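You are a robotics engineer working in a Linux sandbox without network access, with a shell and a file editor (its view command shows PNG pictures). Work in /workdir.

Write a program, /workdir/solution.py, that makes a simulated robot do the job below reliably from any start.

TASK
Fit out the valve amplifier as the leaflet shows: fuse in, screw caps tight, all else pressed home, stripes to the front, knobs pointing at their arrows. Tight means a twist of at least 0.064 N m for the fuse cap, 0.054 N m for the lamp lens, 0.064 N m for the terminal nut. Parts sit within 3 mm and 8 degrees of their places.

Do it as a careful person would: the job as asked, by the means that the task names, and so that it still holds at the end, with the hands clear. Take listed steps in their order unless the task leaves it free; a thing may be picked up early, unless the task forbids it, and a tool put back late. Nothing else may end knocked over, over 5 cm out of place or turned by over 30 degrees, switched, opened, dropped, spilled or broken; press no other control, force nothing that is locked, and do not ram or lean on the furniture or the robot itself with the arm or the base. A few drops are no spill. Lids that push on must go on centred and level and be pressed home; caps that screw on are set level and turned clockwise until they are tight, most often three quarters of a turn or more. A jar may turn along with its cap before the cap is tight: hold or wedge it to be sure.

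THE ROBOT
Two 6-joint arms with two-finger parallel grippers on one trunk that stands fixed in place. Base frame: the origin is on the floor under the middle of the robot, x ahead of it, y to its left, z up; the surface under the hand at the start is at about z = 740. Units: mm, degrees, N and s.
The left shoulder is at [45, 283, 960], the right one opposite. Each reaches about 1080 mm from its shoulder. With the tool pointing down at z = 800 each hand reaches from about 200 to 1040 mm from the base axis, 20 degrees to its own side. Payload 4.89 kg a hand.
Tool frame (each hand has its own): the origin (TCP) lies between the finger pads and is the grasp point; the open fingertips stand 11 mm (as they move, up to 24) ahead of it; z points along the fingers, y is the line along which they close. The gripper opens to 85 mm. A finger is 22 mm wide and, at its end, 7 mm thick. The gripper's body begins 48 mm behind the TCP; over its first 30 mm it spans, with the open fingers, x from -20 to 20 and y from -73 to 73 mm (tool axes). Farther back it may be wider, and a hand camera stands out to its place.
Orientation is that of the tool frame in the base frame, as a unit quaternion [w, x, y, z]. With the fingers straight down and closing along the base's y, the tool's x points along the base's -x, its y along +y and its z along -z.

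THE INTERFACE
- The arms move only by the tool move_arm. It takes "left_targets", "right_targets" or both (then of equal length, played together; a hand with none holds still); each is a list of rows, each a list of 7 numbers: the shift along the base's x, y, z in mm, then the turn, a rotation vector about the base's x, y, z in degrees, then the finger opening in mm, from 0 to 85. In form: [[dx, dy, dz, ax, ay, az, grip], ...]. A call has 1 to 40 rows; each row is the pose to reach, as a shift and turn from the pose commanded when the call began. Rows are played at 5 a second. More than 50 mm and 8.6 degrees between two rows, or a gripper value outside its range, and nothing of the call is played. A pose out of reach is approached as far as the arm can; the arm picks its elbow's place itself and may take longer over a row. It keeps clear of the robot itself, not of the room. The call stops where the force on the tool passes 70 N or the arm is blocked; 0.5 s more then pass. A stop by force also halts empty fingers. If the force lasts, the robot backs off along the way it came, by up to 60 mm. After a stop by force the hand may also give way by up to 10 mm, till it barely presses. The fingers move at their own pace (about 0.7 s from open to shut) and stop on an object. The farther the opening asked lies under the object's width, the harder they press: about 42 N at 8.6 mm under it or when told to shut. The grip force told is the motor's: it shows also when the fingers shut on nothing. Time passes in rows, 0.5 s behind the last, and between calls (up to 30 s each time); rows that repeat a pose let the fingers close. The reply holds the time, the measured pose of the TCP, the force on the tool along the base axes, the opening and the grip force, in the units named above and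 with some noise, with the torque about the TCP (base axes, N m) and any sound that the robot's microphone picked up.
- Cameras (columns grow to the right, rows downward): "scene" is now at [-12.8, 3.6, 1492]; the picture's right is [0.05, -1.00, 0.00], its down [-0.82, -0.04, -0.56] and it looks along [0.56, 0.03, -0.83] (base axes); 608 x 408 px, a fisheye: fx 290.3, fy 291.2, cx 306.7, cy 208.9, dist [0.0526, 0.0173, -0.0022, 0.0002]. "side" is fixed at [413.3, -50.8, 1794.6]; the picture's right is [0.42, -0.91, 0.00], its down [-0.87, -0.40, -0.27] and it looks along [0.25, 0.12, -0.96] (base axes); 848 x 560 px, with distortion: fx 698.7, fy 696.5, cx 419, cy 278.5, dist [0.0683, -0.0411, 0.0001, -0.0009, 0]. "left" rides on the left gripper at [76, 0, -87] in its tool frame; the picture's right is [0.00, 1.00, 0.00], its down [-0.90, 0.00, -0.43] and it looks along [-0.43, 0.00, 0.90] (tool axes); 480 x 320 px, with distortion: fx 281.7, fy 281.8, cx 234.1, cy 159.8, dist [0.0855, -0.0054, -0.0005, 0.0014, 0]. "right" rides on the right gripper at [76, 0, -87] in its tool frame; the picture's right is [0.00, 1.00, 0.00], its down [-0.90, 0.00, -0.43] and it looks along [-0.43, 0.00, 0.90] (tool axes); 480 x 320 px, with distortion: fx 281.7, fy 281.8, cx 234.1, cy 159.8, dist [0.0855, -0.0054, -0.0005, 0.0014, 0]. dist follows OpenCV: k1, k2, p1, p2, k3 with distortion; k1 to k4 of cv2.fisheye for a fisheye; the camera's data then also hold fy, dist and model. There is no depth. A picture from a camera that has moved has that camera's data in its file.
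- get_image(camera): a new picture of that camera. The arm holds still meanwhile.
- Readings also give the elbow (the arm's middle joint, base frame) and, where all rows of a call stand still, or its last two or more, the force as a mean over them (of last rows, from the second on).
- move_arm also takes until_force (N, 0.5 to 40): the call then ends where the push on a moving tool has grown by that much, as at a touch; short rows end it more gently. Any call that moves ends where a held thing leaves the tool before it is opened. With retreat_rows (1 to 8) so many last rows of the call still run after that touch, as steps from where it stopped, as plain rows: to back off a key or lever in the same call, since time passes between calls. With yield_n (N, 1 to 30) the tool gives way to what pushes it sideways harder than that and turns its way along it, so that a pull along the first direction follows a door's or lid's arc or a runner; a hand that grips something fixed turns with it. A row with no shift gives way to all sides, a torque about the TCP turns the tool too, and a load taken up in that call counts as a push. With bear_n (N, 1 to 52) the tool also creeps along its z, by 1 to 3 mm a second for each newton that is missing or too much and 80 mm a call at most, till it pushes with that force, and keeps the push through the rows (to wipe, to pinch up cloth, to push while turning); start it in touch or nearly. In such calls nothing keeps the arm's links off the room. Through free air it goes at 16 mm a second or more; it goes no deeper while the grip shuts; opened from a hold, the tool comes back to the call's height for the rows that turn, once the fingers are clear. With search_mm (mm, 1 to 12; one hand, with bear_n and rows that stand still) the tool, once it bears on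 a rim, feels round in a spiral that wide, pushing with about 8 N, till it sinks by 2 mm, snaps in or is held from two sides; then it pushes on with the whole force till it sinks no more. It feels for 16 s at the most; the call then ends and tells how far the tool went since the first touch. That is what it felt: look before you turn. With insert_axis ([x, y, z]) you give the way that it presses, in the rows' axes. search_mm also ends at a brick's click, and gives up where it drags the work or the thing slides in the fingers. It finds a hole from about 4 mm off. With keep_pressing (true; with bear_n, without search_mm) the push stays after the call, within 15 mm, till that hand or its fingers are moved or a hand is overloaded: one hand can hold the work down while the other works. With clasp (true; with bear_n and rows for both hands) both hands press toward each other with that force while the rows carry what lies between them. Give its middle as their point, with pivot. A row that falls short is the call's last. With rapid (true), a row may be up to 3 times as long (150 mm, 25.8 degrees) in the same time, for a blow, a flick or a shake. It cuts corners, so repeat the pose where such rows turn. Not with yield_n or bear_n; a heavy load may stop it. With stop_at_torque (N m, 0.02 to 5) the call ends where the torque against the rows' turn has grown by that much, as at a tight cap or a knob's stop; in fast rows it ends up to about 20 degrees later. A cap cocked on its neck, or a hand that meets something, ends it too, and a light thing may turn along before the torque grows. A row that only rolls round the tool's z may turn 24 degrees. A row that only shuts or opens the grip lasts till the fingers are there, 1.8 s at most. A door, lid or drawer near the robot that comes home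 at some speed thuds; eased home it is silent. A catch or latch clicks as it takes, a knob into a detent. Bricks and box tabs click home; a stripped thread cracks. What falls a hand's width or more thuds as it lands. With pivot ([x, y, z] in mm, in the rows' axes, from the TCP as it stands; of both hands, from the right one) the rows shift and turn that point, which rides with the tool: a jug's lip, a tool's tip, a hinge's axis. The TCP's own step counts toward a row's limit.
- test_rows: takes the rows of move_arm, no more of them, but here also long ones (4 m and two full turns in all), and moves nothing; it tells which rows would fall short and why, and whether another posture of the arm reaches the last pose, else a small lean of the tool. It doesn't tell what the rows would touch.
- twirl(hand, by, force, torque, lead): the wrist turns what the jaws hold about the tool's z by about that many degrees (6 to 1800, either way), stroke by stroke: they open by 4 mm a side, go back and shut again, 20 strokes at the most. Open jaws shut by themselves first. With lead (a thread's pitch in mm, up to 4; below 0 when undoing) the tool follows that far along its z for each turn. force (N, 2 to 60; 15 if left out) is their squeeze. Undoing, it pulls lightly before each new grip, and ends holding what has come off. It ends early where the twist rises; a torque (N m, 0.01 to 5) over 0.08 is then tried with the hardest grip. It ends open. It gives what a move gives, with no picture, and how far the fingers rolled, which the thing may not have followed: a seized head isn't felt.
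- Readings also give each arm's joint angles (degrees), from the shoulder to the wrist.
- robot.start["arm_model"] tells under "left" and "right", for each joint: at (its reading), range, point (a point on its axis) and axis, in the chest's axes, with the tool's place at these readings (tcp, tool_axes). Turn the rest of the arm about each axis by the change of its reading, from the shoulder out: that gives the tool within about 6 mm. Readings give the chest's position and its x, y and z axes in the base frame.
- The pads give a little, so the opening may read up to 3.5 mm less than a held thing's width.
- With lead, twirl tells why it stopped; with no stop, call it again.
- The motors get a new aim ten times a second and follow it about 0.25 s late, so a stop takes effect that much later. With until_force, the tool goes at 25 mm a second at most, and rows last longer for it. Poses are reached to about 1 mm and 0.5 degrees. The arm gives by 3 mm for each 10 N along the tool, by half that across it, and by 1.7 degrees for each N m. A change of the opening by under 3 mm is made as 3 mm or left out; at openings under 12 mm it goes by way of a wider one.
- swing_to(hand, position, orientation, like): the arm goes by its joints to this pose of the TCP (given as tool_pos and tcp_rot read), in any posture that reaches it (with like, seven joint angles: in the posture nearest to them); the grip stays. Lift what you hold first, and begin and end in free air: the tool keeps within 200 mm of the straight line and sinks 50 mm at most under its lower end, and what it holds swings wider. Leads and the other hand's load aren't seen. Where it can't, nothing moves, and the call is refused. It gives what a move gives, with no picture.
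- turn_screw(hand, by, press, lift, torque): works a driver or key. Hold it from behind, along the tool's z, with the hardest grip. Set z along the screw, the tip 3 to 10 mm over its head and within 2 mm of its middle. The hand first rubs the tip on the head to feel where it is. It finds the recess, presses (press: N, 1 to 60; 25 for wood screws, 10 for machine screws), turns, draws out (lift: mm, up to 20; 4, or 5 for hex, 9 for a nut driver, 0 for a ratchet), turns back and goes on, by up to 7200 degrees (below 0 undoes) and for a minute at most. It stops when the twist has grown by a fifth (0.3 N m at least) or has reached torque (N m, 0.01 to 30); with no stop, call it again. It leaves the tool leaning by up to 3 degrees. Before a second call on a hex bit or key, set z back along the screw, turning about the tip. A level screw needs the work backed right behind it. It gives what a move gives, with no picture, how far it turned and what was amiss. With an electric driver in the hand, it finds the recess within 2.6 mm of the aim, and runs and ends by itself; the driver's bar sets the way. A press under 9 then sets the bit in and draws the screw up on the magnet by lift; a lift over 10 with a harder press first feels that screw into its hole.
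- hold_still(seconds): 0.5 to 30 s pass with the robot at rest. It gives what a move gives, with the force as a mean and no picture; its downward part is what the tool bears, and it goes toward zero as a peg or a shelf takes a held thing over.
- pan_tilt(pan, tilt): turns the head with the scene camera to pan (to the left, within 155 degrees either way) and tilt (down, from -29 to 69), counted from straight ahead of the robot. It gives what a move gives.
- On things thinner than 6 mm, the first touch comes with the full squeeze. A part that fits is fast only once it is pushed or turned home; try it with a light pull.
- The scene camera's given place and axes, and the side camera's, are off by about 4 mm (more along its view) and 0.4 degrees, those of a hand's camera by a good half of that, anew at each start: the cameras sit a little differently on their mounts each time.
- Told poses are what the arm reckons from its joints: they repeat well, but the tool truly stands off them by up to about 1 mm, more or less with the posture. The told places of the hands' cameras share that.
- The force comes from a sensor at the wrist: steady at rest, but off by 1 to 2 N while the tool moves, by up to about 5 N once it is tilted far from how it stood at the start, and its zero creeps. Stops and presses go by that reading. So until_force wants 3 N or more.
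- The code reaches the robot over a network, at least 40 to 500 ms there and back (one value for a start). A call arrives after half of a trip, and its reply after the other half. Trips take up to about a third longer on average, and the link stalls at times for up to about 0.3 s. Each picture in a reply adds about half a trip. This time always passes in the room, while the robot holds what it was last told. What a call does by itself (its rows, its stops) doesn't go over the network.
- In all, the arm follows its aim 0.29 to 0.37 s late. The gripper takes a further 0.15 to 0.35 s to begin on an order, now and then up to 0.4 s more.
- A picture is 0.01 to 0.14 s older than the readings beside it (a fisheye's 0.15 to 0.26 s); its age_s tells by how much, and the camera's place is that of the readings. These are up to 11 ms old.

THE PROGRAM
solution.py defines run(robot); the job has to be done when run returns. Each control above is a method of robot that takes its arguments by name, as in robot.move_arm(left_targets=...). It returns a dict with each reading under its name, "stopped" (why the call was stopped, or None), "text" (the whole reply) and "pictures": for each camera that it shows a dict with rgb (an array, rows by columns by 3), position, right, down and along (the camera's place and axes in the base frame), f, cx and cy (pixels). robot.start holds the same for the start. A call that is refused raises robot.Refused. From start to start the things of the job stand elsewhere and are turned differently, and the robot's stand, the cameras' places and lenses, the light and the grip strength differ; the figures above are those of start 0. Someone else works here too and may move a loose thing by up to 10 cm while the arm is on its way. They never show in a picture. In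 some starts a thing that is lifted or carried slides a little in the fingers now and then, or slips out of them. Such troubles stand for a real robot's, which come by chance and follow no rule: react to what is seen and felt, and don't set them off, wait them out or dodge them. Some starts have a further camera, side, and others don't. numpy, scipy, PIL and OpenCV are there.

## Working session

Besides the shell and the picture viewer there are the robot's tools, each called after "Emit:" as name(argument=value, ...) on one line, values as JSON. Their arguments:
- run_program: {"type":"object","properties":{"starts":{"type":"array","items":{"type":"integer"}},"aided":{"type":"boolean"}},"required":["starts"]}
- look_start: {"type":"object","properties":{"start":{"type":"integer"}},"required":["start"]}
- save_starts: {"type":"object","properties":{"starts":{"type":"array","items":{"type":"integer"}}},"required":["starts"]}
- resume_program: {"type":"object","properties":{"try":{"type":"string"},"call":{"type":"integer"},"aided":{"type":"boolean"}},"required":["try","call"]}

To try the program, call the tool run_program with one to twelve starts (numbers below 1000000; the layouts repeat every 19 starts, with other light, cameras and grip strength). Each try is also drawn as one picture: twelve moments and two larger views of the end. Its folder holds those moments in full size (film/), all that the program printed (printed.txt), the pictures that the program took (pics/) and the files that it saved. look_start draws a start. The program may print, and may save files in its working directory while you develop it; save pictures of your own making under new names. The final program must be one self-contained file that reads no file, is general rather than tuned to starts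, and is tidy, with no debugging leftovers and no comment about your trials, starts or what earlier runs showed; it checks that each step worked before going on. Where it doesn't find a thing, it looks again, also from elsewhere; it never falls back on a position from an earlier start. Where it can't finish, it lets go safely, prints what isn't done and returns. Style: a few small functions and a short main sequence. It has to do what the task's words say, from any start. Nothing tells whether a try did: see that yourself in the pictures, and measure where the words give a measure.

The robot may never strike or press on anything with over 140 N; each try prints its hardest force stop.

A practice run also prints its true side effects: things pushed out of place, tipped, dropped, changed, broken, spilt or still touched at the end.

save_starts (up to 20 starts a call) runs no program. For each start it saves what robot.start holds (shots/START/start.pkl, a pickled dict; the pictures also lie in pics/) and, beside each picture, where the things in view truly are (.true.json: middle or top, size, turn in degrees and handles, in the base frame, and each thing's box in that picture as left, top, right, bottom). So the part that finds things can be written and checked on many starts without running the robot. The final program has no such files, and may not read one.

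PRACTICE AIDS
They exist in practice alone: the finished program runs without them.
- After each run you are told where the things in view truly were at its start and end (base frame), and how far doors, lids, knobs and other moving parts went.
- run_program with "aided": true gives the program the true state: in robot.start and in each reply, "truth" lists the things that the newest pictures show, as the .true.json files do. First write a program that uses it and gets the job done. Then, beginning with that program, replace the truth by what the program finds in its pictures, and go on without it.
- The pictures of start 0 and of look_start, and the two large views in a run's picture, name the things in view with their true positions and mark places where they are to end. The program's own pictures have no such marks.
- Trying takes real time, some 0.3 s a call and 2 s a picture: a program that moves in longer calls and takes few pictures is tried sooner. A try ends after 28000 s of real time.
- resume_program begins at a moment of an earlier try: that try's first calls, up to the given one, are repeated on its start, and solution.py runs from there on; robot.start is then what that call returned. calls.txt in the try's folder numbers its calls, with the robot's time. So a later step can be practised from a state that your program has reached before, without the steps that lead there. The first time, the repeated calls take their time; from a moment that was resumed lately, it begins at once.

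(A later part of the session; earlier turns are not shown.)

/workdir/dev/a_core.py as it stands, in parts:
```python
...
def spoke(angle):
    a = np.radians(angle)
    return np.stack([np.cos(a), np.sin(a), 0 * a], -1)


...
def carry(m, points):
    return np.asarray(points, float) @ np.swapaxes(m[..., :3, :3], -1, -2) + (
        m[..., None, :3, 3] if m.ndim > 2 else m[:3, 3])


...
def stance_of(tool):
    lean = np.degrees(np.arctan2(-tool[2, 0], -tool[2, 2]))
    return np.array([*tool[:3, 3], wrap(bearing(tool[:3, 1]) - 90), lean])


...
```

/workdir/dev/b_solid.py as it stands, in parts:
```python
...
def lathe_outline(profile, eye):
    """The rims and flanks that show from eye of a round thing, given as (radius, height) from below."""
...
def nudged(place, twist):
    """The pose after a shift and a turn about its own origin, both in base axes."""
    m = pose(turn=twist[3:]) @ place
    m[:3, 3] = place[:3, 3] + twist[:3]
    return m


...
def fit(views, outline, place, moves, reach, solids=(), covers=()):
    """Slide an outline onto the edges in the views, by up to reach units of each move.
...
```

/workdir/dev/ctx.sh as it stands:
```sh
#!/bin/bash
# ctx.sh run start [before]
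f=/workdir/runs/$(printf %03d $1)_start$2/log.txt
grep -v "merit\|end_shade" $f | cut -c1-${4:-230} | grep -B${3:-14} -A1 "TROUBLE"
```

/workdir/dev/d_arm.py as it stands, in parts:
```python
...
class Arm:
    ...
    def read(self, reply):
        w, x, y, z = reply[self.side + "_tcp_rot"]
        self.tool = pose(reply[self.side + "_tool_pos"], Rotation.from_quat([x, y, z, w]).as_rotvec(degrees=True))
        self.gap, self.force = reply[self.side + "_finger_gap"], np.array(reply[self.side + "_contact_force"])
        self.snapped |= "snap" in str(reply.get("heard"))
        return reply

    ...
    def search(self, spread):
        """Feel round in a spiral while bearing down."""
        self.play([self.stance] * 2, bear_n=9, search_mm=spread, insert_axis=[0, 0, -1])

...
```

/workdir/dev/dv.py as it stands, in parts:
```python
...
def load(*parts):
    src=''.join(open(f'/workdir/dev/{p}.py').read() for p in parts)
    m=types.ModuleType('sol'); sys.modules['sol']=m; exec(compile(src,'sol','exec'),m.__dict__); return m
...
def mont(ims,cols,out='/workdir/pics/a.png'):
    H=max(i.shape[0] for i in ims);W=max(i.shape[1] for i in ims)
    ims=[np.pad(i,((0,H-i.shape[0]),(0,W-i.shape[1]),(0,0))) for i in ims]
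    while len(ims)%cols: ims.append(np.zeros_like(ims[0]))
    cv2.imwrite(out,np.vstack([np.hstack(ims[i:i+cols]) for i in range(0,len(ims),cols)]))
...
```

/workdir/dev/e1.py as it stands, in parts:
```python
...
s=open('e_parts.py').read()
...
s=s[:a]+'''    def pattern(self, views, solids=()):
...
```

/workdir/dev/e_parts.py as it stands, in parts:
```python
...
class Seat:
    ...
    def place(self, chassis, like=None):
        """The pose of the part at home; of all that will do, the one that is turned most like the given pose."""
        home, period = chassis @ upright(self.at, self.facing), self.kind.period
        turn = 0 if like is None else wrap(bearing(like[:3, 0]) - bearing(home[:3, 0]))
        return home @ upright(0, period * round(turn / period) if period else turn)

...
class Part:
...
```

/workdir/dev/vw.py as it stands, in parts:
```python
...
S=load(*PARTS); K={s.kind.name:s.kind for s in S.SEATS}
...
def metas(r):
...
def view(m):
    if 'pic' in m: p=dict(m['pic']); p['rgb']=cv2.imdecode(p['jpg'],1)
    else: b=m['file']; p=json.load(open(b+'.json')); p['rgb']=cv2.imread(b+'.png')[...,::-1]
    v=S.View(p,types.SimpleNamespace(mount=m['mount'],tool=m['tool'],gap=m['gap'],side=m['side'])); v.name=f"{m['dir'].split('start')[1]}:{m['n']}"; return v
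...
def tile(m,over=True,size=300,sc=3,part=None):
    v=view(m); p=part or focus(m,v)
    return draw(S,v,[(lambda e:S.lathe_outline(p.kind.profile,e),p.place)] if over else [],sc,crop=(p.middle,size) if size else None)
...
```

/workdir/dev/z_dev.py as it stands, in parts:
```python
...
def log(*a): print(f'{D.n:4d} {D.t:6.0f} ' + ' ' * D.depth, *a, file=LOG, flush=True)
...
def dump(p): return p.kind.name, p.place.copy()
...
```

```bash
cd /workdir/dev; cat > t51.py <<'E'
from vw import *
NAMES={'knob':'pointer knob','capacitor':'filter capacitor','fuse':'cartridge fuse','rectifier':'rectifier valve'}
out=[]
for d in sorted(glob.glob('/workdir/runs/02[5-9]_start*')):
    try: M=metas(d)
    except Exception as e: print(d,e); continue
    for k,m in M.items():
        if m['load'] and 'pic' in m and m['truth']:
            p=S.Part(K[m['load'][0]],m['load'][1]); c=S.carry(p.place,S.UP*(p.kind.height-p.kind.pins)/2)
            ts=[t for t in m['truth'] if t['name']==NAMES.get(p.kind.name,p.kind.name) and np.linalg.norm(t['centre']-c)<30]
            e=np.array(min(ts,key=lambda t:np.linalg.norm(t['centre']-c))['centre'])-c if ts else None
            m=dict(m); m['err']=e; m['tt']=ts and min(ts,key=lambda t:np.linalg.norm(t['centre']-c)); m.pop('truth'); out.append(m)
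pickle.dump(out,open('/workdir/held.pkl','wb')); print(len(out))
big=[m for m in out if m['err'] is not None and np.linalg.norm(m['err'])>3.4 and m['tt']['tilt']<90]
print(len(big)); mont([tile(m,True,260,1.3) for m in big[:24]],6)
for m in big[:24]: print(m['dir'][-11:],m['n'],m['load'][0],(m['err']@m['tool'][:3,:3]).round(1),S.stance_of(m['tool'])[4].round())
E
python t51.py
```

```text
/workdir/runs/026_start40 [Errno 2] No such file or directory: '/workdir/runs/026_start40/views.pkl'
676
16
025_start39 591 driver valve [-3.9  0.5  2.5] -0.0
025_start41 424 capacitor [-2.3 -0.7 14.7] 4.0
025_start41 888 output valve [0.1 0.3 9.1] 0.0
027_start55 764 output valve [0.2 0.1 4.3] -0.0
027_start57 518 knob [0.1 0.2 5.1] -0.0
027_start72 831 capacitor [-0.4  0.3  3.7] 0.0
028_start69 508 knob [ 8.  -0.1  4.1] -0.0
028_start69 883 rectifier [-0.4 -1.1  4.9] -0.0
028_start69 931 output valve [-1.3  0.2  9.9] 0.0
028_start78 510 capacitor [-0.3 -0.2  3.4] -0.0
028_start78 591 capacitor [-0.4 -0.2  6.1] 0.0
028_start78 776 rectifier [0.5 0.1 4.1] -0.0
028_start91 870 rectifier [ 1.5 -0.   3.2] 0.0
029_start79 416 knob [ 0.5  0.6 -3.6] 0.0
029_start79 919 output valve [-2.9 -0.5  4.7] 0.0
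029_start85 463 knob [-12.7   0.1   6.1] -0.0
```

View /workdir/pics/a.png

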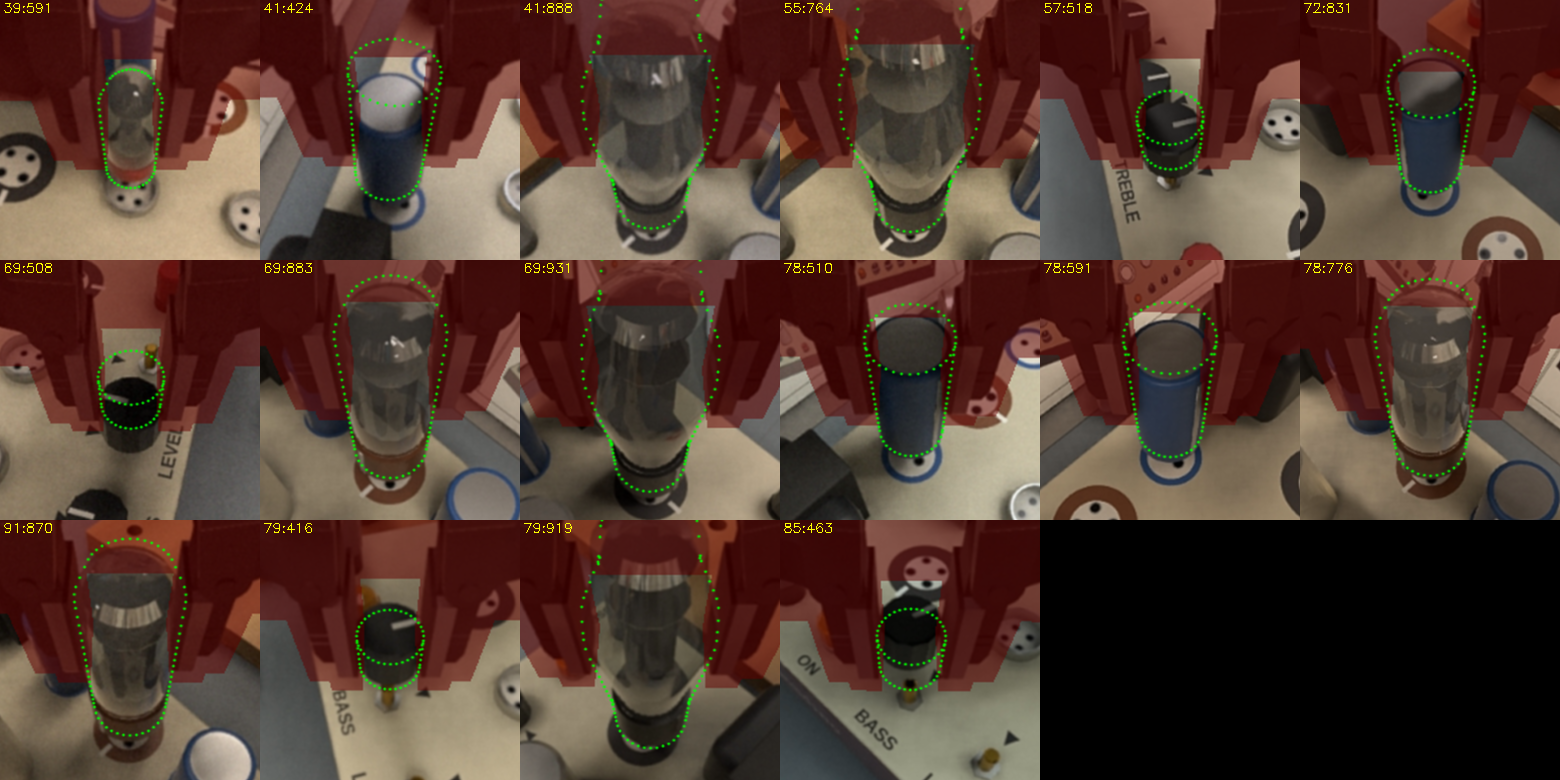

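```bash
cd /workdir/dev; cat > t52.py <<'E'
from vw import *
import collections
H=pickle.load(open('/workdir/held.pkl','rb'))
R=collections.defaultdict(list)
def est(m,v,reach=12):
    p=S.Part(K[m['load'][0]],m['load'][1]); out=lambda e:S.lathe_outline(p.kind.profile,e)
    ahead=S.spoke(S.stance_of(m['tool'])[3]); side=m['tool'][:3,1]
    mv=np.array([[*ahead,0,0,0],[0,0,1,0,0,0],[*(0.15*side),0,0,0]])
    _,q0,n0=S.fit([v],out,p.place,mv*0.01,0)
    pl,q,n=S.fit([v],out,S.nudged(p.place,np.array([0,0,-4.,0,0,0])),mv,reach)
    d=pl[:3,3]-p.place[:3,3]
    return d@ahead,d[2],q0,q,n,ahead
for m in H:
    if m['err'] is not None and m['tt']['tilt']>90: continue
    v=view(m); dx,dz,q0,q,n,ahead=est(m,v)
    e=m['err'] if m['err'] is not None else np.zeros(3)
    R[m['load'][0]].append((dx-e@ahead,dz-e[2],q0,q,n,e@ahead,e[2],int(m['dir'].split('start')[1]),m['n']))
np.set_printoptions(precision=2,suppress=True,linewidth=200)
for k,r in R.items():
    r=np.array(r); print(k,len(r),'dx err pct',np.percentile(r[:,0],[1,10,50,90,99]),'dz',np.percentile(r[:,1],[1,10,50,90,99]),'q0',np.percentile(r[:,2],[1,10,50]),'n',np.median(r[:,4]))
    for x in r[(np.abs(r[:,5])>2)|(np.abs(r[:,6])>4)]: print('    slid',x)
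E
python t52.py
```

```text
fuse 44 dx err pct [-6.89 -1.41  0.35  1.36  4.16] dz [-1.88 -1.   -0.34  1.36  5.83] q0 [0.34 0.43 0.58] n 23.5
    slid [  0.96   1.15   0.46   0.61  35.    -2.27  -0.11  63.   141.  ]
fuse cap 43 dx err pct [-2.02 -0.28  0.71  1.44  1.8 ] dz [-3.54 -2.55 -1.29 -0.28  4.36] q0 [0.2  0.34 0.52] n 32.0
lamp lens 43 dx err pct [0.5  0.75 1.56 2.29 3.19] dz [-4.83 -3.9  -2.33 -0.84  0.06] q0 [0.18 0.33 0.52] n 24.0
black nut 43 dx err pct [1.58 2.   2.87 3.79 4.08] dz [-5.64 -4.37 -3.78 -2.83 -2.36] q0 [0.26 0.26 0.39] n 30.0
red nut 42 dx err pct [1.55 1.99 2.76 3.45 4.01] dz [-4.96 -4.55 -3.46 -2.81 -1.66] q0 [0.26 0.3  0.39] n 30.5
knob 125 dx err pct [-1.28 -0.9  -0.26  0.28  0.87] dz [-1.42 -0.61  0.03  0.92  1.74] q0 [0.15 0.34 0.53] n 34.0
    slid [ -1.14   0.53   0.18   0.7   36.    -0.11  -5.1   57.   518.  ]
    slid [  0.16  -0.37   0.23   0.68  38.    -7.98  -4.1   69.   508.  ]
    slid [ -0.7   -0.63   0.18   0.69  38.    12.66  -6.1   85.   463.  ]
capacitor 77 dx err pct [-3.15 -1.42  0.25  1.14  2.03] dz [-2.9  -2.36 -0.15  3.68  7.66] q0 [0.16 0.28 0.44] n 29.0
    slid [ -0.67  -1.6    0.15   0.39  52.     3.39 -14.54  41.   424.  ]
    slid [  0.97  -2.25   0.29   0.65  45.     0.47  -6.1   78.   591.  ]
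driver valve 74 dx err pct [-2.11 -1.37 -0.8  -0.08  0.6 ] dz [0.05 0.82 1.9  2.67 3.98] q0 [0.16 0.36 0.45] n 32.0
    slid [ -0.76   1.24   0.17   0.54  33.     3.9   -2.5   39.   591.  ]
screening can 72 dx err pct [-1.9  -1.22 -0.45  0.1   0.61] dz [-0.85 -0.05  1.21  2.76  3.54] q0 [0.28 0.37 0.49] n 26.5
rectifier 36 dx err pct [-2.22 -1.94 -1.24 -0.31  1.05] dz [-1.49  0.46  3.4   4.81  6.65] q0 [0.24 0.33 0.45] n 28.0
    slid [ -1.48   3.52   0.37   0.6   33.     0.41  -4.9   69.   883.  ]
    slid [ -0.86   3.78   0.39   0.62  30.    -0.49  -4.1   78.   776.  ]
output valve 69 dx err pct [-1.82 -0.86 -0.1   1.07  5.21] dz [-13.62  -1.96   0.86   3.21   4.37] q0 [0.27 0.34 0.45] n 46.0
    slid [  0.45   0.86   0.31   0.37  54.    -0.02  -9.1   41.   888.  ]
    slid [ -0.13   0.91   0.38   0.43  51.    -0.18  -4.3   55.   764.  ]
    slid [ -2.09   3.85   0.45   0.46  57.     1.34  -9.9   69.   931.  ]
    slid [ -1.69   4.39   0.28   0.47  46.     2.96  -4.7   79.   919.  ]
```

```bash
cd /workdir/dev; cat > t53.py <<'E'
import re,glob,collections,numpy as np
N=collections.Counter(); first=collections.defaultdict(list)
for f in sorted(glob.glob('/workdir/runs/02[3-9]_start*/log.txt')+glob.glob('/workdir/runs/03*_start*/log.txt')):
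    L=open(f).read().split('\n')
    for i,l in enumerate(L):
        m=re.search(r'HELD ([a-z ]+) \[.*?(err \[(.*?)\] dyaw (\S+) tilt (\S+))? gap',l)
        if not m: continue
        N[m[1]]+=1; o=[]
        for x in L[i+1:]:
            if re.search('press|twirl|fill ==|TROUBLE|take_hold',x): o.append('TROUBLE'*('TROUBLE' in x)); break
            if s:=re.search(r'sink -> (\S+) F(\d+)',x): o.append(f'{s[1]}/{s[2]}')
            elif 'search' in x: o.append('S'+x[x.rfind('[['):].replace(' ','')[1:-1])
            elif 'is_caught' in x: o.append('c+' if 'True' in x else 'c-')
            elif 'snap' in x: o.append('snap')
        first[m[1]].append(float(o[0].split('/')[0]) if '/' in o[0] else float(o[1].split('/')[0]) if len(o)>1 else 0)
        if any(x[0]=='S' for x in o if x) and (m[5] is None or float(m[5])<90): print(f[14:-8],l.split()[0],m[1],m[3],'dy',m[4],'t',m[5],'|',' '.join(o)[:150])
for k in N: print(k,N[k],np.percentile(first[k],[5,25,50,75,95]).round(1))
E
python t53.py | cut -c1-250
```

```text
023_start23 228 capacitor -0.1  0.1  0.3 dy -0 t 0 | 9.8/9 S[0.9,0.8,-5.5] 2.1/18 
023_start23 251 driver valve  0.2 -0.7  0.5 dy 0 t 1 | 10.2/9 S[1.2,-0.6,-3.7] snap 0.4/18 
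023_start32 240 capacitor -1.1 -0.6 16.8 dy 0 t 0 | 19.0/9 snap S[0.0,0.1,-1.0] 
023_start33 382 screening can  0.4 -0.8  0.3 dy 88 t 0 | 7.5/5 S[-0.1,-1.5,-5.8] snap 0.2/18 
023_start33 408 rectifier  0.2 -0.6  6.8 dy 0 t 0 | 13.2/9 S[0.9,-1.1,-1.6] 13.1/9 S[-0.4,-1.1,-1.3] 18.6/9 S[2.1,4.7,-0.2] 19.4/9 S[1.6,3.2,-1.9] TROUBLE
023_start33 512 rectifier -0.1 -1.4 -0.3 dy 0 t 0 | 13.2/9 S[0.1,-0.5,-7.4] 3.7/18 
023_start33 539 output valve  0.6 -1.4  9.8 dy 0 t 1 | 15.1/9 S[1.6,1.4,-1.3] 16.6/9 S[3.0,0.0,-1.7] TROUBLE
025_start38 269 knob -0.9  1.2 -0.5 dy -0 t 0 | 10.9/5 c- S[-0.5,-0.5,-9.8] snap 0.1/18 
025_start38 330 knob -0.   0.5 -0.9 dy -0 t 0 | 10.5/5 c- S[0.5,0.3,0.2] snap -0.2/18 
025_start39 247 lamp lens -1.3 -0.5 -0.3 dy 77 t 0 | 6.5/5 c- S[-1.5,0.0,-3.7] 
025_start39 591 driver valve -3.6 -1.4  2.5 dy -0 t 0 | 12.3/9 c- S[-3.5,1.5,-5.4] snap 1.8/18 
025_start40 198 lamp lens -0.2 -1.5 -0.2 dy -54 t 1 | 7.0/5 c- S[-0.7,-1.3,-3.8] 
025_start40 225 black nut None dy None t None | 12.9/5 c- S[-1.1,-0.2,-6.6] 
025_start40 337 knob -0.2 -0.2 -0.  dy -1 t 0 | 11.2/5 c- S[-0.5,0.5,0.1] snap 0.1/18 
025_start41 322 knob -0.   0.2  0.1 dy 0 t 0 | 9.9/5 c- S[-0.5,0.7,0.2] snap -0.5/18 
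025_start41 359 knob -0.3 -0.8 -0.2 dy 0 t 0 | 9.9/5 c- S[-0.2,-0.8,0.2] snap -0.6/18 
025_start41 424 capacitor -0.3  3.4 14.5 dy -6 t 5 | 25.0/9 c- S[2.7,-1.1,-3.8] 21.6/9 c- S[3.6,-2.7,-10.2] c- 11.3/9 c- S[-0.8,-0.4,-10.6] -0.4/9 -8.4/18 
025_start41 837 screening can  0.8 -0.5  0.2 dy 89 t 0 | 5.4/5 c- S[-1.2,-1.4,0.1] snap -0.2/18 
025_start46 142 fuse 0.2 0.6 0.4 dy -0 t 0 | 17.0/5 c- S[-1.7,-0.1,0.0] 
025_start46 297 knob  1.5 -0.3 -0.1 dy -1 t 0 | 9.0/5 c- S[0.1,-0.6,0.1] snap -0.9/18 
025_start52 278 knob  0.4 -0.4 -0.4 dy -1 t 0 | 10.1/5 c- S[-0.7,0.2,-9.7] snap -0.7/18 
025_start52 310 knob  0.5  0.2 -0.3 dy -1 t 0 | 11.1/5 c- S[-0.1,0.8,-9.9] snap 0.1/18 
025_start56 354 knob  0.1  0.5 -1.1 dy -2 t 1 | 10.2/5 c- S[-0.8,0.0,0.2] snap -0.4/18 
025_start56 704 rectifier  0.1  0.5 -0.1 dy -0 t 0 | 11.8/9 c- S[-0.3,0.5,-5.7] 11.9/9 c- S[1.8,3.5,-6.1] 13.0/9 c- S[-0.6,-0.5,-1.8] 11.7/9 c- S[2.2,0.6,-2.2] TROUBLE
027_start42 417 knob  0.1 -0.3 -1.5 dy -2 t 0 | 8.8/5 c- S[0.1,-0.9,0.1] snap -1.4/18 
027_start43 455 knob  0.6  0.4 -0.9 dy -2 t 0 | 10.3/5 c- S[0.8,0.4,0.1] snap -0.3/18 
027_start45 768 output valve -0.2  1.   3.2 dy 0 t 1 | 18.0/9 c- S[-1.6,0.0,-7.7] c+ 8.0/18 
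027_start47 204 lamp lens -0.8 -0.8  0.1 dy 68 t 1 | 6.3/5 c- S[0.0,-1.0,0.1] 
027_start47 321 red nut None dy None t None | 13.2/5 c- S[-0.2,-0.2,0.0] 
027_start47 432 knob -0.6 -0.3 -0.1 dy -1 t 0 | 11.1/5 c- S[-0.4,0.3,-9.3] snap 0.5/18 
027_start47 690 screening can -0.4  0.3 -0.2 dy 92 t 0 | 5.5/5 c- S[-1.1,1.3,0.0] snap -0.5/18 
027_start47 740 screening can -0.7 -1.   0.3 dy 89 t 0 | 5.1/5 c- S[-1.7,1.1,-0.1] snap -0.5/18 
027_start49 399 knob  0.1 -0.9 -0.5 dy -1 t 0 | 11.2/5 c- S[-0.3,0.5,-9.8] snap 0.2/18 
027_start49 432 knob -0.2 -0.8 -0.8 dy 1 t 0 | 10.9/5 c- S[-0.6,-0.2,0.2] snap 0.7/18 
027_start49 672 screening can  0.3 -1.4  0.2 dy 92 t 0 | 5.6/5 c- S[-0.8,-2.1,-4.2] snap -0.3/18 
027_start50 666 screening can 0.4 1.2 0.4 dy 89 t 0 | 6.9/5 c- S[-1.5,0.7,-0.5] snap -7.4/18 
027_start51 467 knob  0.  -0.2 -0.7 dy -1 t 0 | 10.1/5 c- S[-0.1,-0.2,-9.2] snap -0.0/18 
027_start55 400 knob  0.1 -0.4 -0.6 dy -0 t 1 | 11.8/5 c- S[-0.2,-0.3,-9.8] snap 0.6/18 
027_start55 430 knob -0.3  0.2 -0.6 dy -1 t 1 | 11.1/5 c- S[-0.4,-0.5,-9.4] snap 0.6/18 
027_start59 407 knob -0.4  0.4  0.3 dy -2 t 0 | 10.5/5 c- S[-0.7,0.0,0.2] snap -0.0/18 
027_start59 465 knob -0.1 -0.2 -0.9 dy -0 t 0 | 11.1/5 c- S[-0.2,-0.2,-9.7] snap -0.2/18 
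027_start72 301 black nut None dy None t None | 12.3/5 c- S[-0.2,-0.3,0.0] 
027_start72 476 knob  0.9  1.2 -0.7 dy 1 t 0 | 10.2/5 c- S[0.5,0.8,-9.6] snap -0.3/18 
028_start58 494 red nut None dy None t None | 11.4/5 c- S[-0.1,-0.1,0.0] 
028_start58 576 knob -0.   0.7 -1.1 dy 1 t 0 | 9.3/5 c- S[-0.5,-0.3,0.2] snap -1.2/18 
028_start58 608 knob -0.5  1.   0.5 dy 1 t 0 | 8.4/5 c- S[0.2,0.7,0.1] -0.5/18 
028_start58 751 capacitor -0.4  0.2 -0.  dy 0 t 0 | 10.0/9 c- S[-1.7,-2.0,-3.5] snap 0.2/18 
028_start63 475 knob  0.3 -0.3 -1.1 dy -0 t 1 | 9.6/5 c- S[0.3,-0.4,-9.7] snap -1.2/18 
028_start67 487 knob  0.4 -0.7  0.  dy -0 t 0 | 9.1/5 c- S[-0.2,-0.3,0.2] snap -1.3/18 
028_start69 178 fuse cap  0.2  0.2 -1.2 dy -7 t 0 | 5.9/5 c- S[3.0,-0.1,-5.1] 
028_start69 263 black nut None dy None t None | 10.1/5 c- S[-0.7,-0.7,-6.7] 
028_start69 338 red nut None dy None t None | 11.3/5 c- S[-0.6,-0.7,-6.6] 
028_start69 508 knob  2.  -7.7  4.1 dy -0 t 0 | 15.9/5 c- S[0.7,-2.9,-5.5] c+ 10.3/18 c+ 
028_start69 683 capacitor -1.4  0.7  0.4 dy 1 t 0 | 9.4/9 c- S[0.7,0.2,-5.3] 3.2/18 
028_start69 733 driver valve -0.3  0.3  2.9 dy 0 t 0 | 11.9/9 c- S[1.9,-0.4,-3.3] snap 1.8/18 
028_start71 482 knob -0.1 -0.6 -0.1 dy 0 t 1 | 9.1/5 c- S[0.2,-0.4,-9.7] snap -1.4/18 
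028_start73 321 black nut None dy None t None | 12.1/5 c- S[-0.8,0.4,-6.6] 
028_start73 395 red nut None dy None t None | 13.1/5 c- S[-0.8,0.2,-6.5] 
028_start76 216 lamp lens -0.  -0.5  0.2 dy 91 t 0 | 5.5/5 c- S[-0.4,-0.5,-0.1] 
028_start76 332 red nut None dy None t None | 10.7/5 c- S[0.0,-0.2,0.0] 
028_start76 412 knob  0.5  0.2 -0.1 dy 1 t 0 | 9.2/5 c- S[0.1,-0.5,-9.6] snap -1.1/18 
028_start76 445 knob  1.   0.1 -0.2 dy 1 t 1 | 9.1/5 c- S[0.8,-0.4,0.1] snap -1.5/18 
028_start76 706 screening can -0.4 -0.8 -0.1 dy 88 t 0 | 6.5/5 c- S[-0.2,-2.4,0.1] snap -0.1/18 
028_start91 364 red nut None dy None t None | 12.0/5 c- S[0.2,0.3,0.0] 
028_start91 469 knob -0.2 -0.1 -0.8 dy 1 t 0 | 8.6/5 c- S[0.5,0.4,-9.4] snap -2.0/18 
028_start91 497 knob -0.7 -0.7  1.  dy -2 t 0 | 12.5/5 c- S[-0.8,-0.9,-10.2] snap 1.0/18 
028_start91 532 knob  0.1  0.3 -0.  dy -0 t 0 | 9.7/5 c- S[-0.7,-0.2,0.2] snap -0.5/18 
028_start91 773 screening can -0.1  0.  -0.4 dy 89 t 0 | 6.1/5 c- S[-0.5,-1.7,0.2] snap -0.2/18 
028_start94 260 black nut None dy None t None | 10.6/5 c- S[-0.4,-0.3,-0.1] 
029_start110 441 knob -0.7 -0.  -0.6 dy 2 t 0 | 9.2/5 c- S[-0.4,0.2,-9.5] snap -1.6/18 
029_start113 247 black nut 295.  223.7  83.2 dy 149 t 0 | 11.7/5 c- S[-0.6,-0.2,0.0] 
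029_start113 323 red nut -0.6 -0.7  0.  dy -158 t 1 | 11.8/5 c- S[-1.1,-0.4,-6.8] 
029_start113 697 screening can -1.1 -1.  -0.1 dy 97 t 1 | 5.8/5 c- S[1.2,-0.2,-0.4] snap -0.8/18 
029_start113 753 screening can -0.5  0.2 -0.2 dy 91 t 0 | 6.0/5 c- S[-1.8,-0.5,0.2] snap 0.7/18 
029_start77 509 knob -0.2 -0.1 -1.3 dy -0 t 0 | 10.1/5 c- S[-0.6,-0.2,0.2] snap -0.8/18 
029_start79 267 black nut None dy None t None | 11.6/5 c- S[-0.2,1.2,-6.9] 
029_start79 808 output valve  0.6 -0.5  0.1 dy 5 t 0 | 12.6/9 c- S[1.2,-1.3,-0.5] c+ 11.7/18 c- 13.2/9 c- S[4.6,-4.7,-3.4] c- 10.6/9 c- S[1.6,-3.3,-2.8] 7.2/18 
029_start79 919 output valve  1.8 -2.4  4.7 dy -0 t 0 | 21.0/9 c- S[2.2,-2.5,-1.9] c+ 19.1/18 c- 20.4/9 c- S[4.4,0.9,-2.4] c+ 16.2/18 c- 17.9/9 c- S[4.9,-0.9,-3.1] c+ 12.9/18 c- 14.2/9 c- S[0.8,-3.2,-0.8] c
029_start80 269 black nut None dy None t None | 11.3/5 c- S[0.6,0.2,-0.5] 
029_start80 418 knob  0.2  0.4 -0.9 dy -1 t 0 | 8.8/5 c- S[0.1,0.1,-8.9] snap -2.0/18 
029_start80 609 driver valve  0.5 -0.3 -0.3 dy -0 t 0 | 9.8/9 c- S[-2.2,-0.3,-3.1] snap -0.2/18 
029_start81 305 black nut None dy None t None | 10.2/5 c- S[-0.2,1.1,-7.0] 
029_start81 719 screening can -1.2  0.2 -0.2 dy 90 t 0 | 4.4/5 c- S[-1.6,-2.8,-0.2] snap -3.3/18 
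029_start83 691 driver valve  0.1 -0.5  0.2 dy -0 t 1 | 9.9/9 c- S[1.0,-1.1,-3.2] snap 0.8/18 
029_start84 458 knob  0.4 -0.5 -0.6 dy -0 t 1 | 9.2/5 c- S[0.1,-0.3,-9.5] snap -1.7/18 
029_start85 463 knob -11.8   4.7   6.1 dy 12 t 3 | 17.6/5 c- S[5.1,-4.1,-9.1] c- 13.7/5 c- S[2.8,-2.8,-7.4] c+ 1.2/18 
029_start87 255 black nut None dy None t None | 11.2/5 c- S[-0.6,-0.3,-0.3] 
029_start87 404 knob  0.3  0.  -0.9 dy -0 t 0 | 9.5/5 c- S[-0.6,0.1,0.2] snap -1.2/18 
029_start87 439 knob  0.2 -0.6 -0.3 dy -0 t 1 | 8.0/5 c- S[0.4,0.4,-9.4] snap -1.9/18 
029_start89 329 red nut None dy None t None | 12.1/5 c- S[-0.3,-0.8,-6.3] 
029_start93 421 knob -0.5 -1.  -1.  dy -2 t 0 | 10.4/5 c- S[0.2,-0.9,-9.9] snap -1.2/18 
capacitor 85 [4.3 5.  5.4 6.1 9.7]
driver valve 80 [4.5 5.3 5.7 6.1 9.8]
screening can 78 [0.1 1.1 1.4 3.8 7. ]
rectifier 38 [ 5.8  6.3  6.8  7.4 12.1]
output valve 70 [ 5.5  6.2  6.8  8.  15.3]
fuse 44 [-1.5 -0.8 -0.4  0.2  0.6]
fuse cap 46 [ 2.   2.5  2.8  3.5 17.8]
lamp lens 43 [2.2 2.7 2.9 3.4 6.2]
black nut 43 [ 3.6  4.6  5.5  7.  12.1]
red nut 42 [ 4.   4.7  5.5  6.2 12.1]
knob 125 [-0.7  0.5  1.7  9.4 11.1]
```

```bash
cd /workdir/dev; grep -v "twirl" ../runs/029_start85/log.txt | tail -42 | grep -v "mark_in\|can \[\|capacitor \[" | cut -c1-200 | head -24; echo; ./ctx.sh 29 77 12 200 | grep -v "twirl\|is_caught\|search\|sink" | head -20;  grep -v "merit\|twirl" ../runs/029_start77/log.txt | sed -n '/=== 12 scr/,/HELD/p' | cut -c1-200 | head -32
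```

```text
 572   1517    refit -> knob [587.  107.5 801.5] S-67 q0.33 | err [-2.   2.5  0.5] dyaw -36 tilt 86 n42
 574   1520    refit -> knob [586.8 105.3 801.5] S-67 q0.34 | err [-2.2  0.3  0.5] dyaw -36 tilt 86 n42
 576   1522    refit -> knob [586.5 105.3 801.5] S-67 q0.33 | err [-2.5  0.3  0.5] dyaw -36 tilt 86 n41
 577   1522    refit -> knob [587.1 107.4 801.5] S-67 q0.36 | err [-1.9  2.4  0.5] dyaw -36 tilt 86 n42
 577   1522  TROUBLE the mark of the knob is not to be seen ['run', 'fill_all', 'fill', 'is_home', 'find_mark']
 577   1522  last reply: taken
 577   1522  let_go 
 578   1526  survey 
 631   1598   merit -> knob [ 640.5 -178.1  748. ] False 0.43
 631   1598   merit -> knob [ 633.6 -237.4  748. ] False 0.37
 631   1598   merit -> knob [535.7 -36.  798. ] False 0.09
 631   1598   merit -> knob [628.  -1. 798.] False 0.07
 631   1598   merit -> knob [478.8   2.3 798. ] False 0.06
 631   1598   merit -> knob [583.2 -20.4 798. ] False 0.05
 631   1598  survey -> chassis [561.9  33.9] -157.3 rack [589.9 282.5] -0.7 cloud 56720 knob 640,-178 0.67*0.64; knob 634,-237 0.62*0.60; capacitor 442,211L 0.46*0.55; can 524,-319L 0.47*0.52; capacit
 631   1598  fill =========== 5 knob real 1112 cpu 84
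 631   1598   find_mark 
 634   1613    refit -> knob [539.4 -37.9 798. ] S0 q0.37 | err [ -49.6 -142.9   -3. ] dyaw 31 tilt 86 n58
 636   1617    refit -> knob [539.8 -37.4 798. ] S0 q0.46 | err [ -49.2 -142.4   -3. ] dyaw 31 tilt 86 n58
 638   1622    refit -> knob [536.5 -41.7 798. ] S0 q0.32 | err [ -52.5 -146.7   -3. ] dyaw 31 tilt 86 n58
 640   1624    refit -> knob [536.4 -40.9 798. ] S0 q0.31 | err [ -52.6 -145.9   -3. ] dyaw 31 tilt 86 n58
 642   1629    refit -> knob [538.2 -33.  798. ] S0 q0.57 | err [ -50.8 -138.    -3. ] dyaw 31 tilt 86 n58
 644   1633    refit -> knob [537.  -35.8 798. ] S0 q0.32 | err [ -52.  -140.8   -3. ] dyaw 31 tilt 86 n57
 646   1635    refit -> knob [539.2 -38.3 798. ] S0 q0.36 | err [ -49.8 -143.3   -3. ] dyaw 31 tilt 86 n58

 790   2214   install 
 795   2221    refit_chassis -> [ 0.4  0.1 -0.1] -0.1 q0.86 n94 err [ 0.9 -0.7] HELD screening can [636.7  14.4 887.2] S-61 q0.37 | err [ 0.7 -1.6  0.2] dyaw 91 tilt 180 gap 30.4
 819   2295  TROUBLE the screening can does not go in ['run', 'fill_all', 'fill', 'advance', 'install', 'lower_into']
 819   2295  last reply: t: 2295.1 left_tool_pos: [629.8, 17.0, 911.0] left_tcp_rot: [0.001, 0.502, 0.865, -0.003] left_contact_force: [-0.4, -1.2, -0.5] left_moment: [0.14, -0.08, -0.02] left_finger_
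--
 888   2413   install 
 892   2420    refit_chassis -> [-0.3  0.6 -0.3] 0.4 q0.83 n135 err [-1. -0.] HELD screening can [636.3  14.7 885.1] S-15 q0.51 | err [-0.7  0.7  0.1] dyaw -113 tilt 180 gap 29.9
 916   2497  TROUBLE the screening can does not go in ['run', 'fill_all', 'fill', 'advance', 'install', 'lower_into']
 916   2497  last reply: t: 2497.1 left_tool_pos: [279.8, 639.8, 1080.3] left_tcp_rot: [-0.002, -0.174, 0.985, 0.0] left_contact_force: [-1.1, -0.8, -0.3] left_moment: [0.11, -0.17, -0.02] left_finger
 685   1914  fill =========== 12 screening can real 1309 cpu 90
 685   1914   find_bottom 
 693   1931    refit -> screening can [ 432.6 -349.9  755. ] L47 q0.35 | err [1.6 1.1 0. ] yaw 48 tilt 90 n163
 693   1931    pattern -> 0.133
 693   1931    pattern -> 0.392
 693   1931   find_bottom -> screening can [ 432.6 -349.9  755. ] L-133 q0.46 | err [1.6 1.1 0. ] yaw 48 tilt 90
 693   1931   take_hold left [ 432.6 -349.9  771.4 -132.7    0. ] w30 o44 c6.9 to [ 604.7 -193.7  755. ]
 696   1965    refit -> screening can [ 429.6 -352.5  755. ] L-131 q0.40 | err [-1.4 -1.5  0. ] yaw 48 tilt 90 n90
 696   1965   take_hold left [ 429.6 -352.5  771.4   48.6    0. ] w30 o44 c6.9 to [ 609.1 -198.9  755. ]
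 699   2002    refit -> screening can [ 431.5 -350.9  755. ] L-132 q0.42 | err [0.5 0.1 0. ] yaw 48 tilt 90 n72
 703   2010   set_down [ 585.  -215.   771.6   33.6   -0. ]
 708   2018    sink -> 5.9 F4 [ 585.1 -214.8  771.5   34.    -0.2] [-0.8, -1.4, -0.1]
 710   2023   find_bottom 
 719   2043    refit -> screening can [ 587.6 -216.6  755. ] L-146 q0.32 | err [1.6 0.4 0. ] yaw -56 tilt 90 n160
 719   2043    pattern -> 0.443
 719   2043    pattern -> 0.043
 719   2043   find_bottom -> screening can [ 587.6 -216.6  755. ] L-146 q0.46 | err [1.6 0.4 0. ] yaw -56 tilt 90
 719   2043   take_hold left [ 579.9 -221.9  768.5   34.4   35. ] w30 o44 c11.4 to [ 525. -245.  740.]
 722   2056    refit -> screening can [ 588.1 -215.9  755. ] L-148 q0.41 | err [2.1 1.1 0. ] yaw -56 tilt 90 n64
 726   2064   set_down [ 536.1 -237.4  778.5   34.4  -55. ]
 731   2074    sink -> 4.7 F4 [ 536.1 -237.8  777.2   34.5  -55. ] [-3.9, -0.5, 5.0]
 733   2079   take_hold left [ 524.9 -245.4  793.4 -145.6    0. ] w30 o44 c6.1 to [637.7  73.2 791.2]
 740   2098    refit -> screening can [ 524.8 -245.6  769. ] S-146 q0.58 | err [-0.2 -1.6  0. ] dyaw 101 tilt 0 n62
 744   2105   install 
 748   2112    refit_chassis -> [ 0.  -0.1 -0.2] -0.0 q0.88 n84 err [ 0.5 -1. ] HELD screening can [638.3  72.4 886.7] S-61 q0.46 | err [ 0.3 -0.6 -0.3] dyaw 101 tilt 0 gap 29.7
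```

```bash
cd /workdir/dev; grep -v "merit\|twirl\|is_caught\|search" ../runs/029_start77/log.txt | sed -n '/=== 13 scr/,/HELD/p' | cut -c1-200 | head -20; grep -h "pattern ->" ../runs/02[789]*/log.txt | awk '{print $1, $NF}' | paste - - | awk '{a=$2;b=$4; if (a<b){t=a;a=b;b=t}; printf "%.2f/%.2f\n", a,b}' | sort -t/ -k1 | awk -F/ '$1<2.2*$2 || $1<0.15' | tr '\n' ' '; grep -h "pattern ->" ../runs/02[789]*/log.txt | wc -l
```

```text
 757   2137  fill =========== 13 screening can real 1587 cpu 180
 757   2137   find_bottom 
 765   2154    refit -> screening can [ 482.8 -144.3  755. ] L19 q0.40 | err [ 2.8 -0.3  0. ] yaw -162 tilt 90 n160
 765   2154    pattern -> 0.277
 765   2154    pattern -> 0.289
 765   2154   find_bottom -> screening can [ 482.8 -144.3  755. ] L-161 q0.37 | err [ 2.8 -0.3  0. ] yaw -162 tilt 90
 765   2154   take_hold left [ 476.2 -146.6  769.9   18.8   25. ] w30 o44 c11.1 to [ 465. -305.  740.]
 769   2167    refit -> screening can [ 482.1 -143.7  755. ] L-162 q0.49 | err [2.1 0.3 0. ] yaw -162 tilt 90 n72
 773   2176   set_down [ 476.8 -297.1  776.    33.8  -65. ]
 777   2184    sink -> 6.0 F4 [ 477.2 -296.8  776.    33.7  -65. ] [-5.3, 0.1, 5.6]
 779   2189   take_hold left [ 465.4 -304.7  793.4 -146.2    0. ] w30 o44 c6.1 to [637.2  15.2 791.2]
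 786   2206    refit -> screening can [ 464.7 -305.3  769. ] S-146 q0.51 n62
 790   2214   install 
 795   2221    refit_chassis -> [ 0.4  0.1 -0.1] -0.1 q0.86 n94 err [ 0.9 -0.7] HELD screening can [636.7  14.4 887.2] S-61 q0.37 | err [ 0.7 -1.6  0.2] dyaw 91 tilt 180 gap 30.4
 880   2392  fill =========== 13 screening can real 1808 cpu 195
 880   2392   take_hold right [ 460.6 -305.1  793.4  330.     0. ] w30 o44 c6.1 to [636.2  15.4 790. ]
 884   2406    refit -> screening can [ 460.1 -305.9  769. ] S0 q0.46 | err [-0.9  0.1  0. ] dyaw -112 tilt 180 n62
 888   2413   install 
 892   2420    refit_chassis -> [-0.3  0.6 -0.3] 0.4 q0.83 n135 err [-1. -0.] HELD screening can [636.3  14.7 885.1] S-15 q0.51 | err [-0.7  0.7  0.1] dyaw -113 tilt 180 gap 29.9
 976   2590  fill =========== 13 screening can real 1977 cpu 203
0.15/0.07 0.20/0.11 0.20/0.12 0.21/0.11 0.29/0.28 0.35/0.19 0.35/0.22 0.35/0.24 0.36/0.22 0.38/0.20 0.43/0.20 0.44/0.20 0.45/0.25 342
```

```bash
cd /workdir/dev; cat > t54.py <<'E'
from vw import *
import re
T=[]
for f in sorted(glob.glob('/workdir/runs/02[789]_start*/log.txt')):
    L=[l for l in open(f) if 'pattern ->' in l]; M=None
    for a,b in zip(L[::2],L[1::2]):
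        x,y=float(a.split()[-1]),float(b.split()[-1]); n=int(a.split()[0])
        if max(x,y)<1.8*min(x,y) or max(x,y)<0.16:
            M=M or metas(f[:-8]); ks=[k for k in M if k<=n][-2:]; print(f[14:-8],n,x,y)
            T+=[tile(M[k],True,250,1.6) for k in ks]
mont(T,6)
E
python t54.py
```

```text
027_start47 656 0.219 0.355
028_start58 892 0.152 0.068
028_start76 726 0.251 0.45
028_start78 705 0.2 0.119
029_start110 603 0.354 0.237
029_start77 765 0.277 0.289
029_start80 702 0.365 0.218
```

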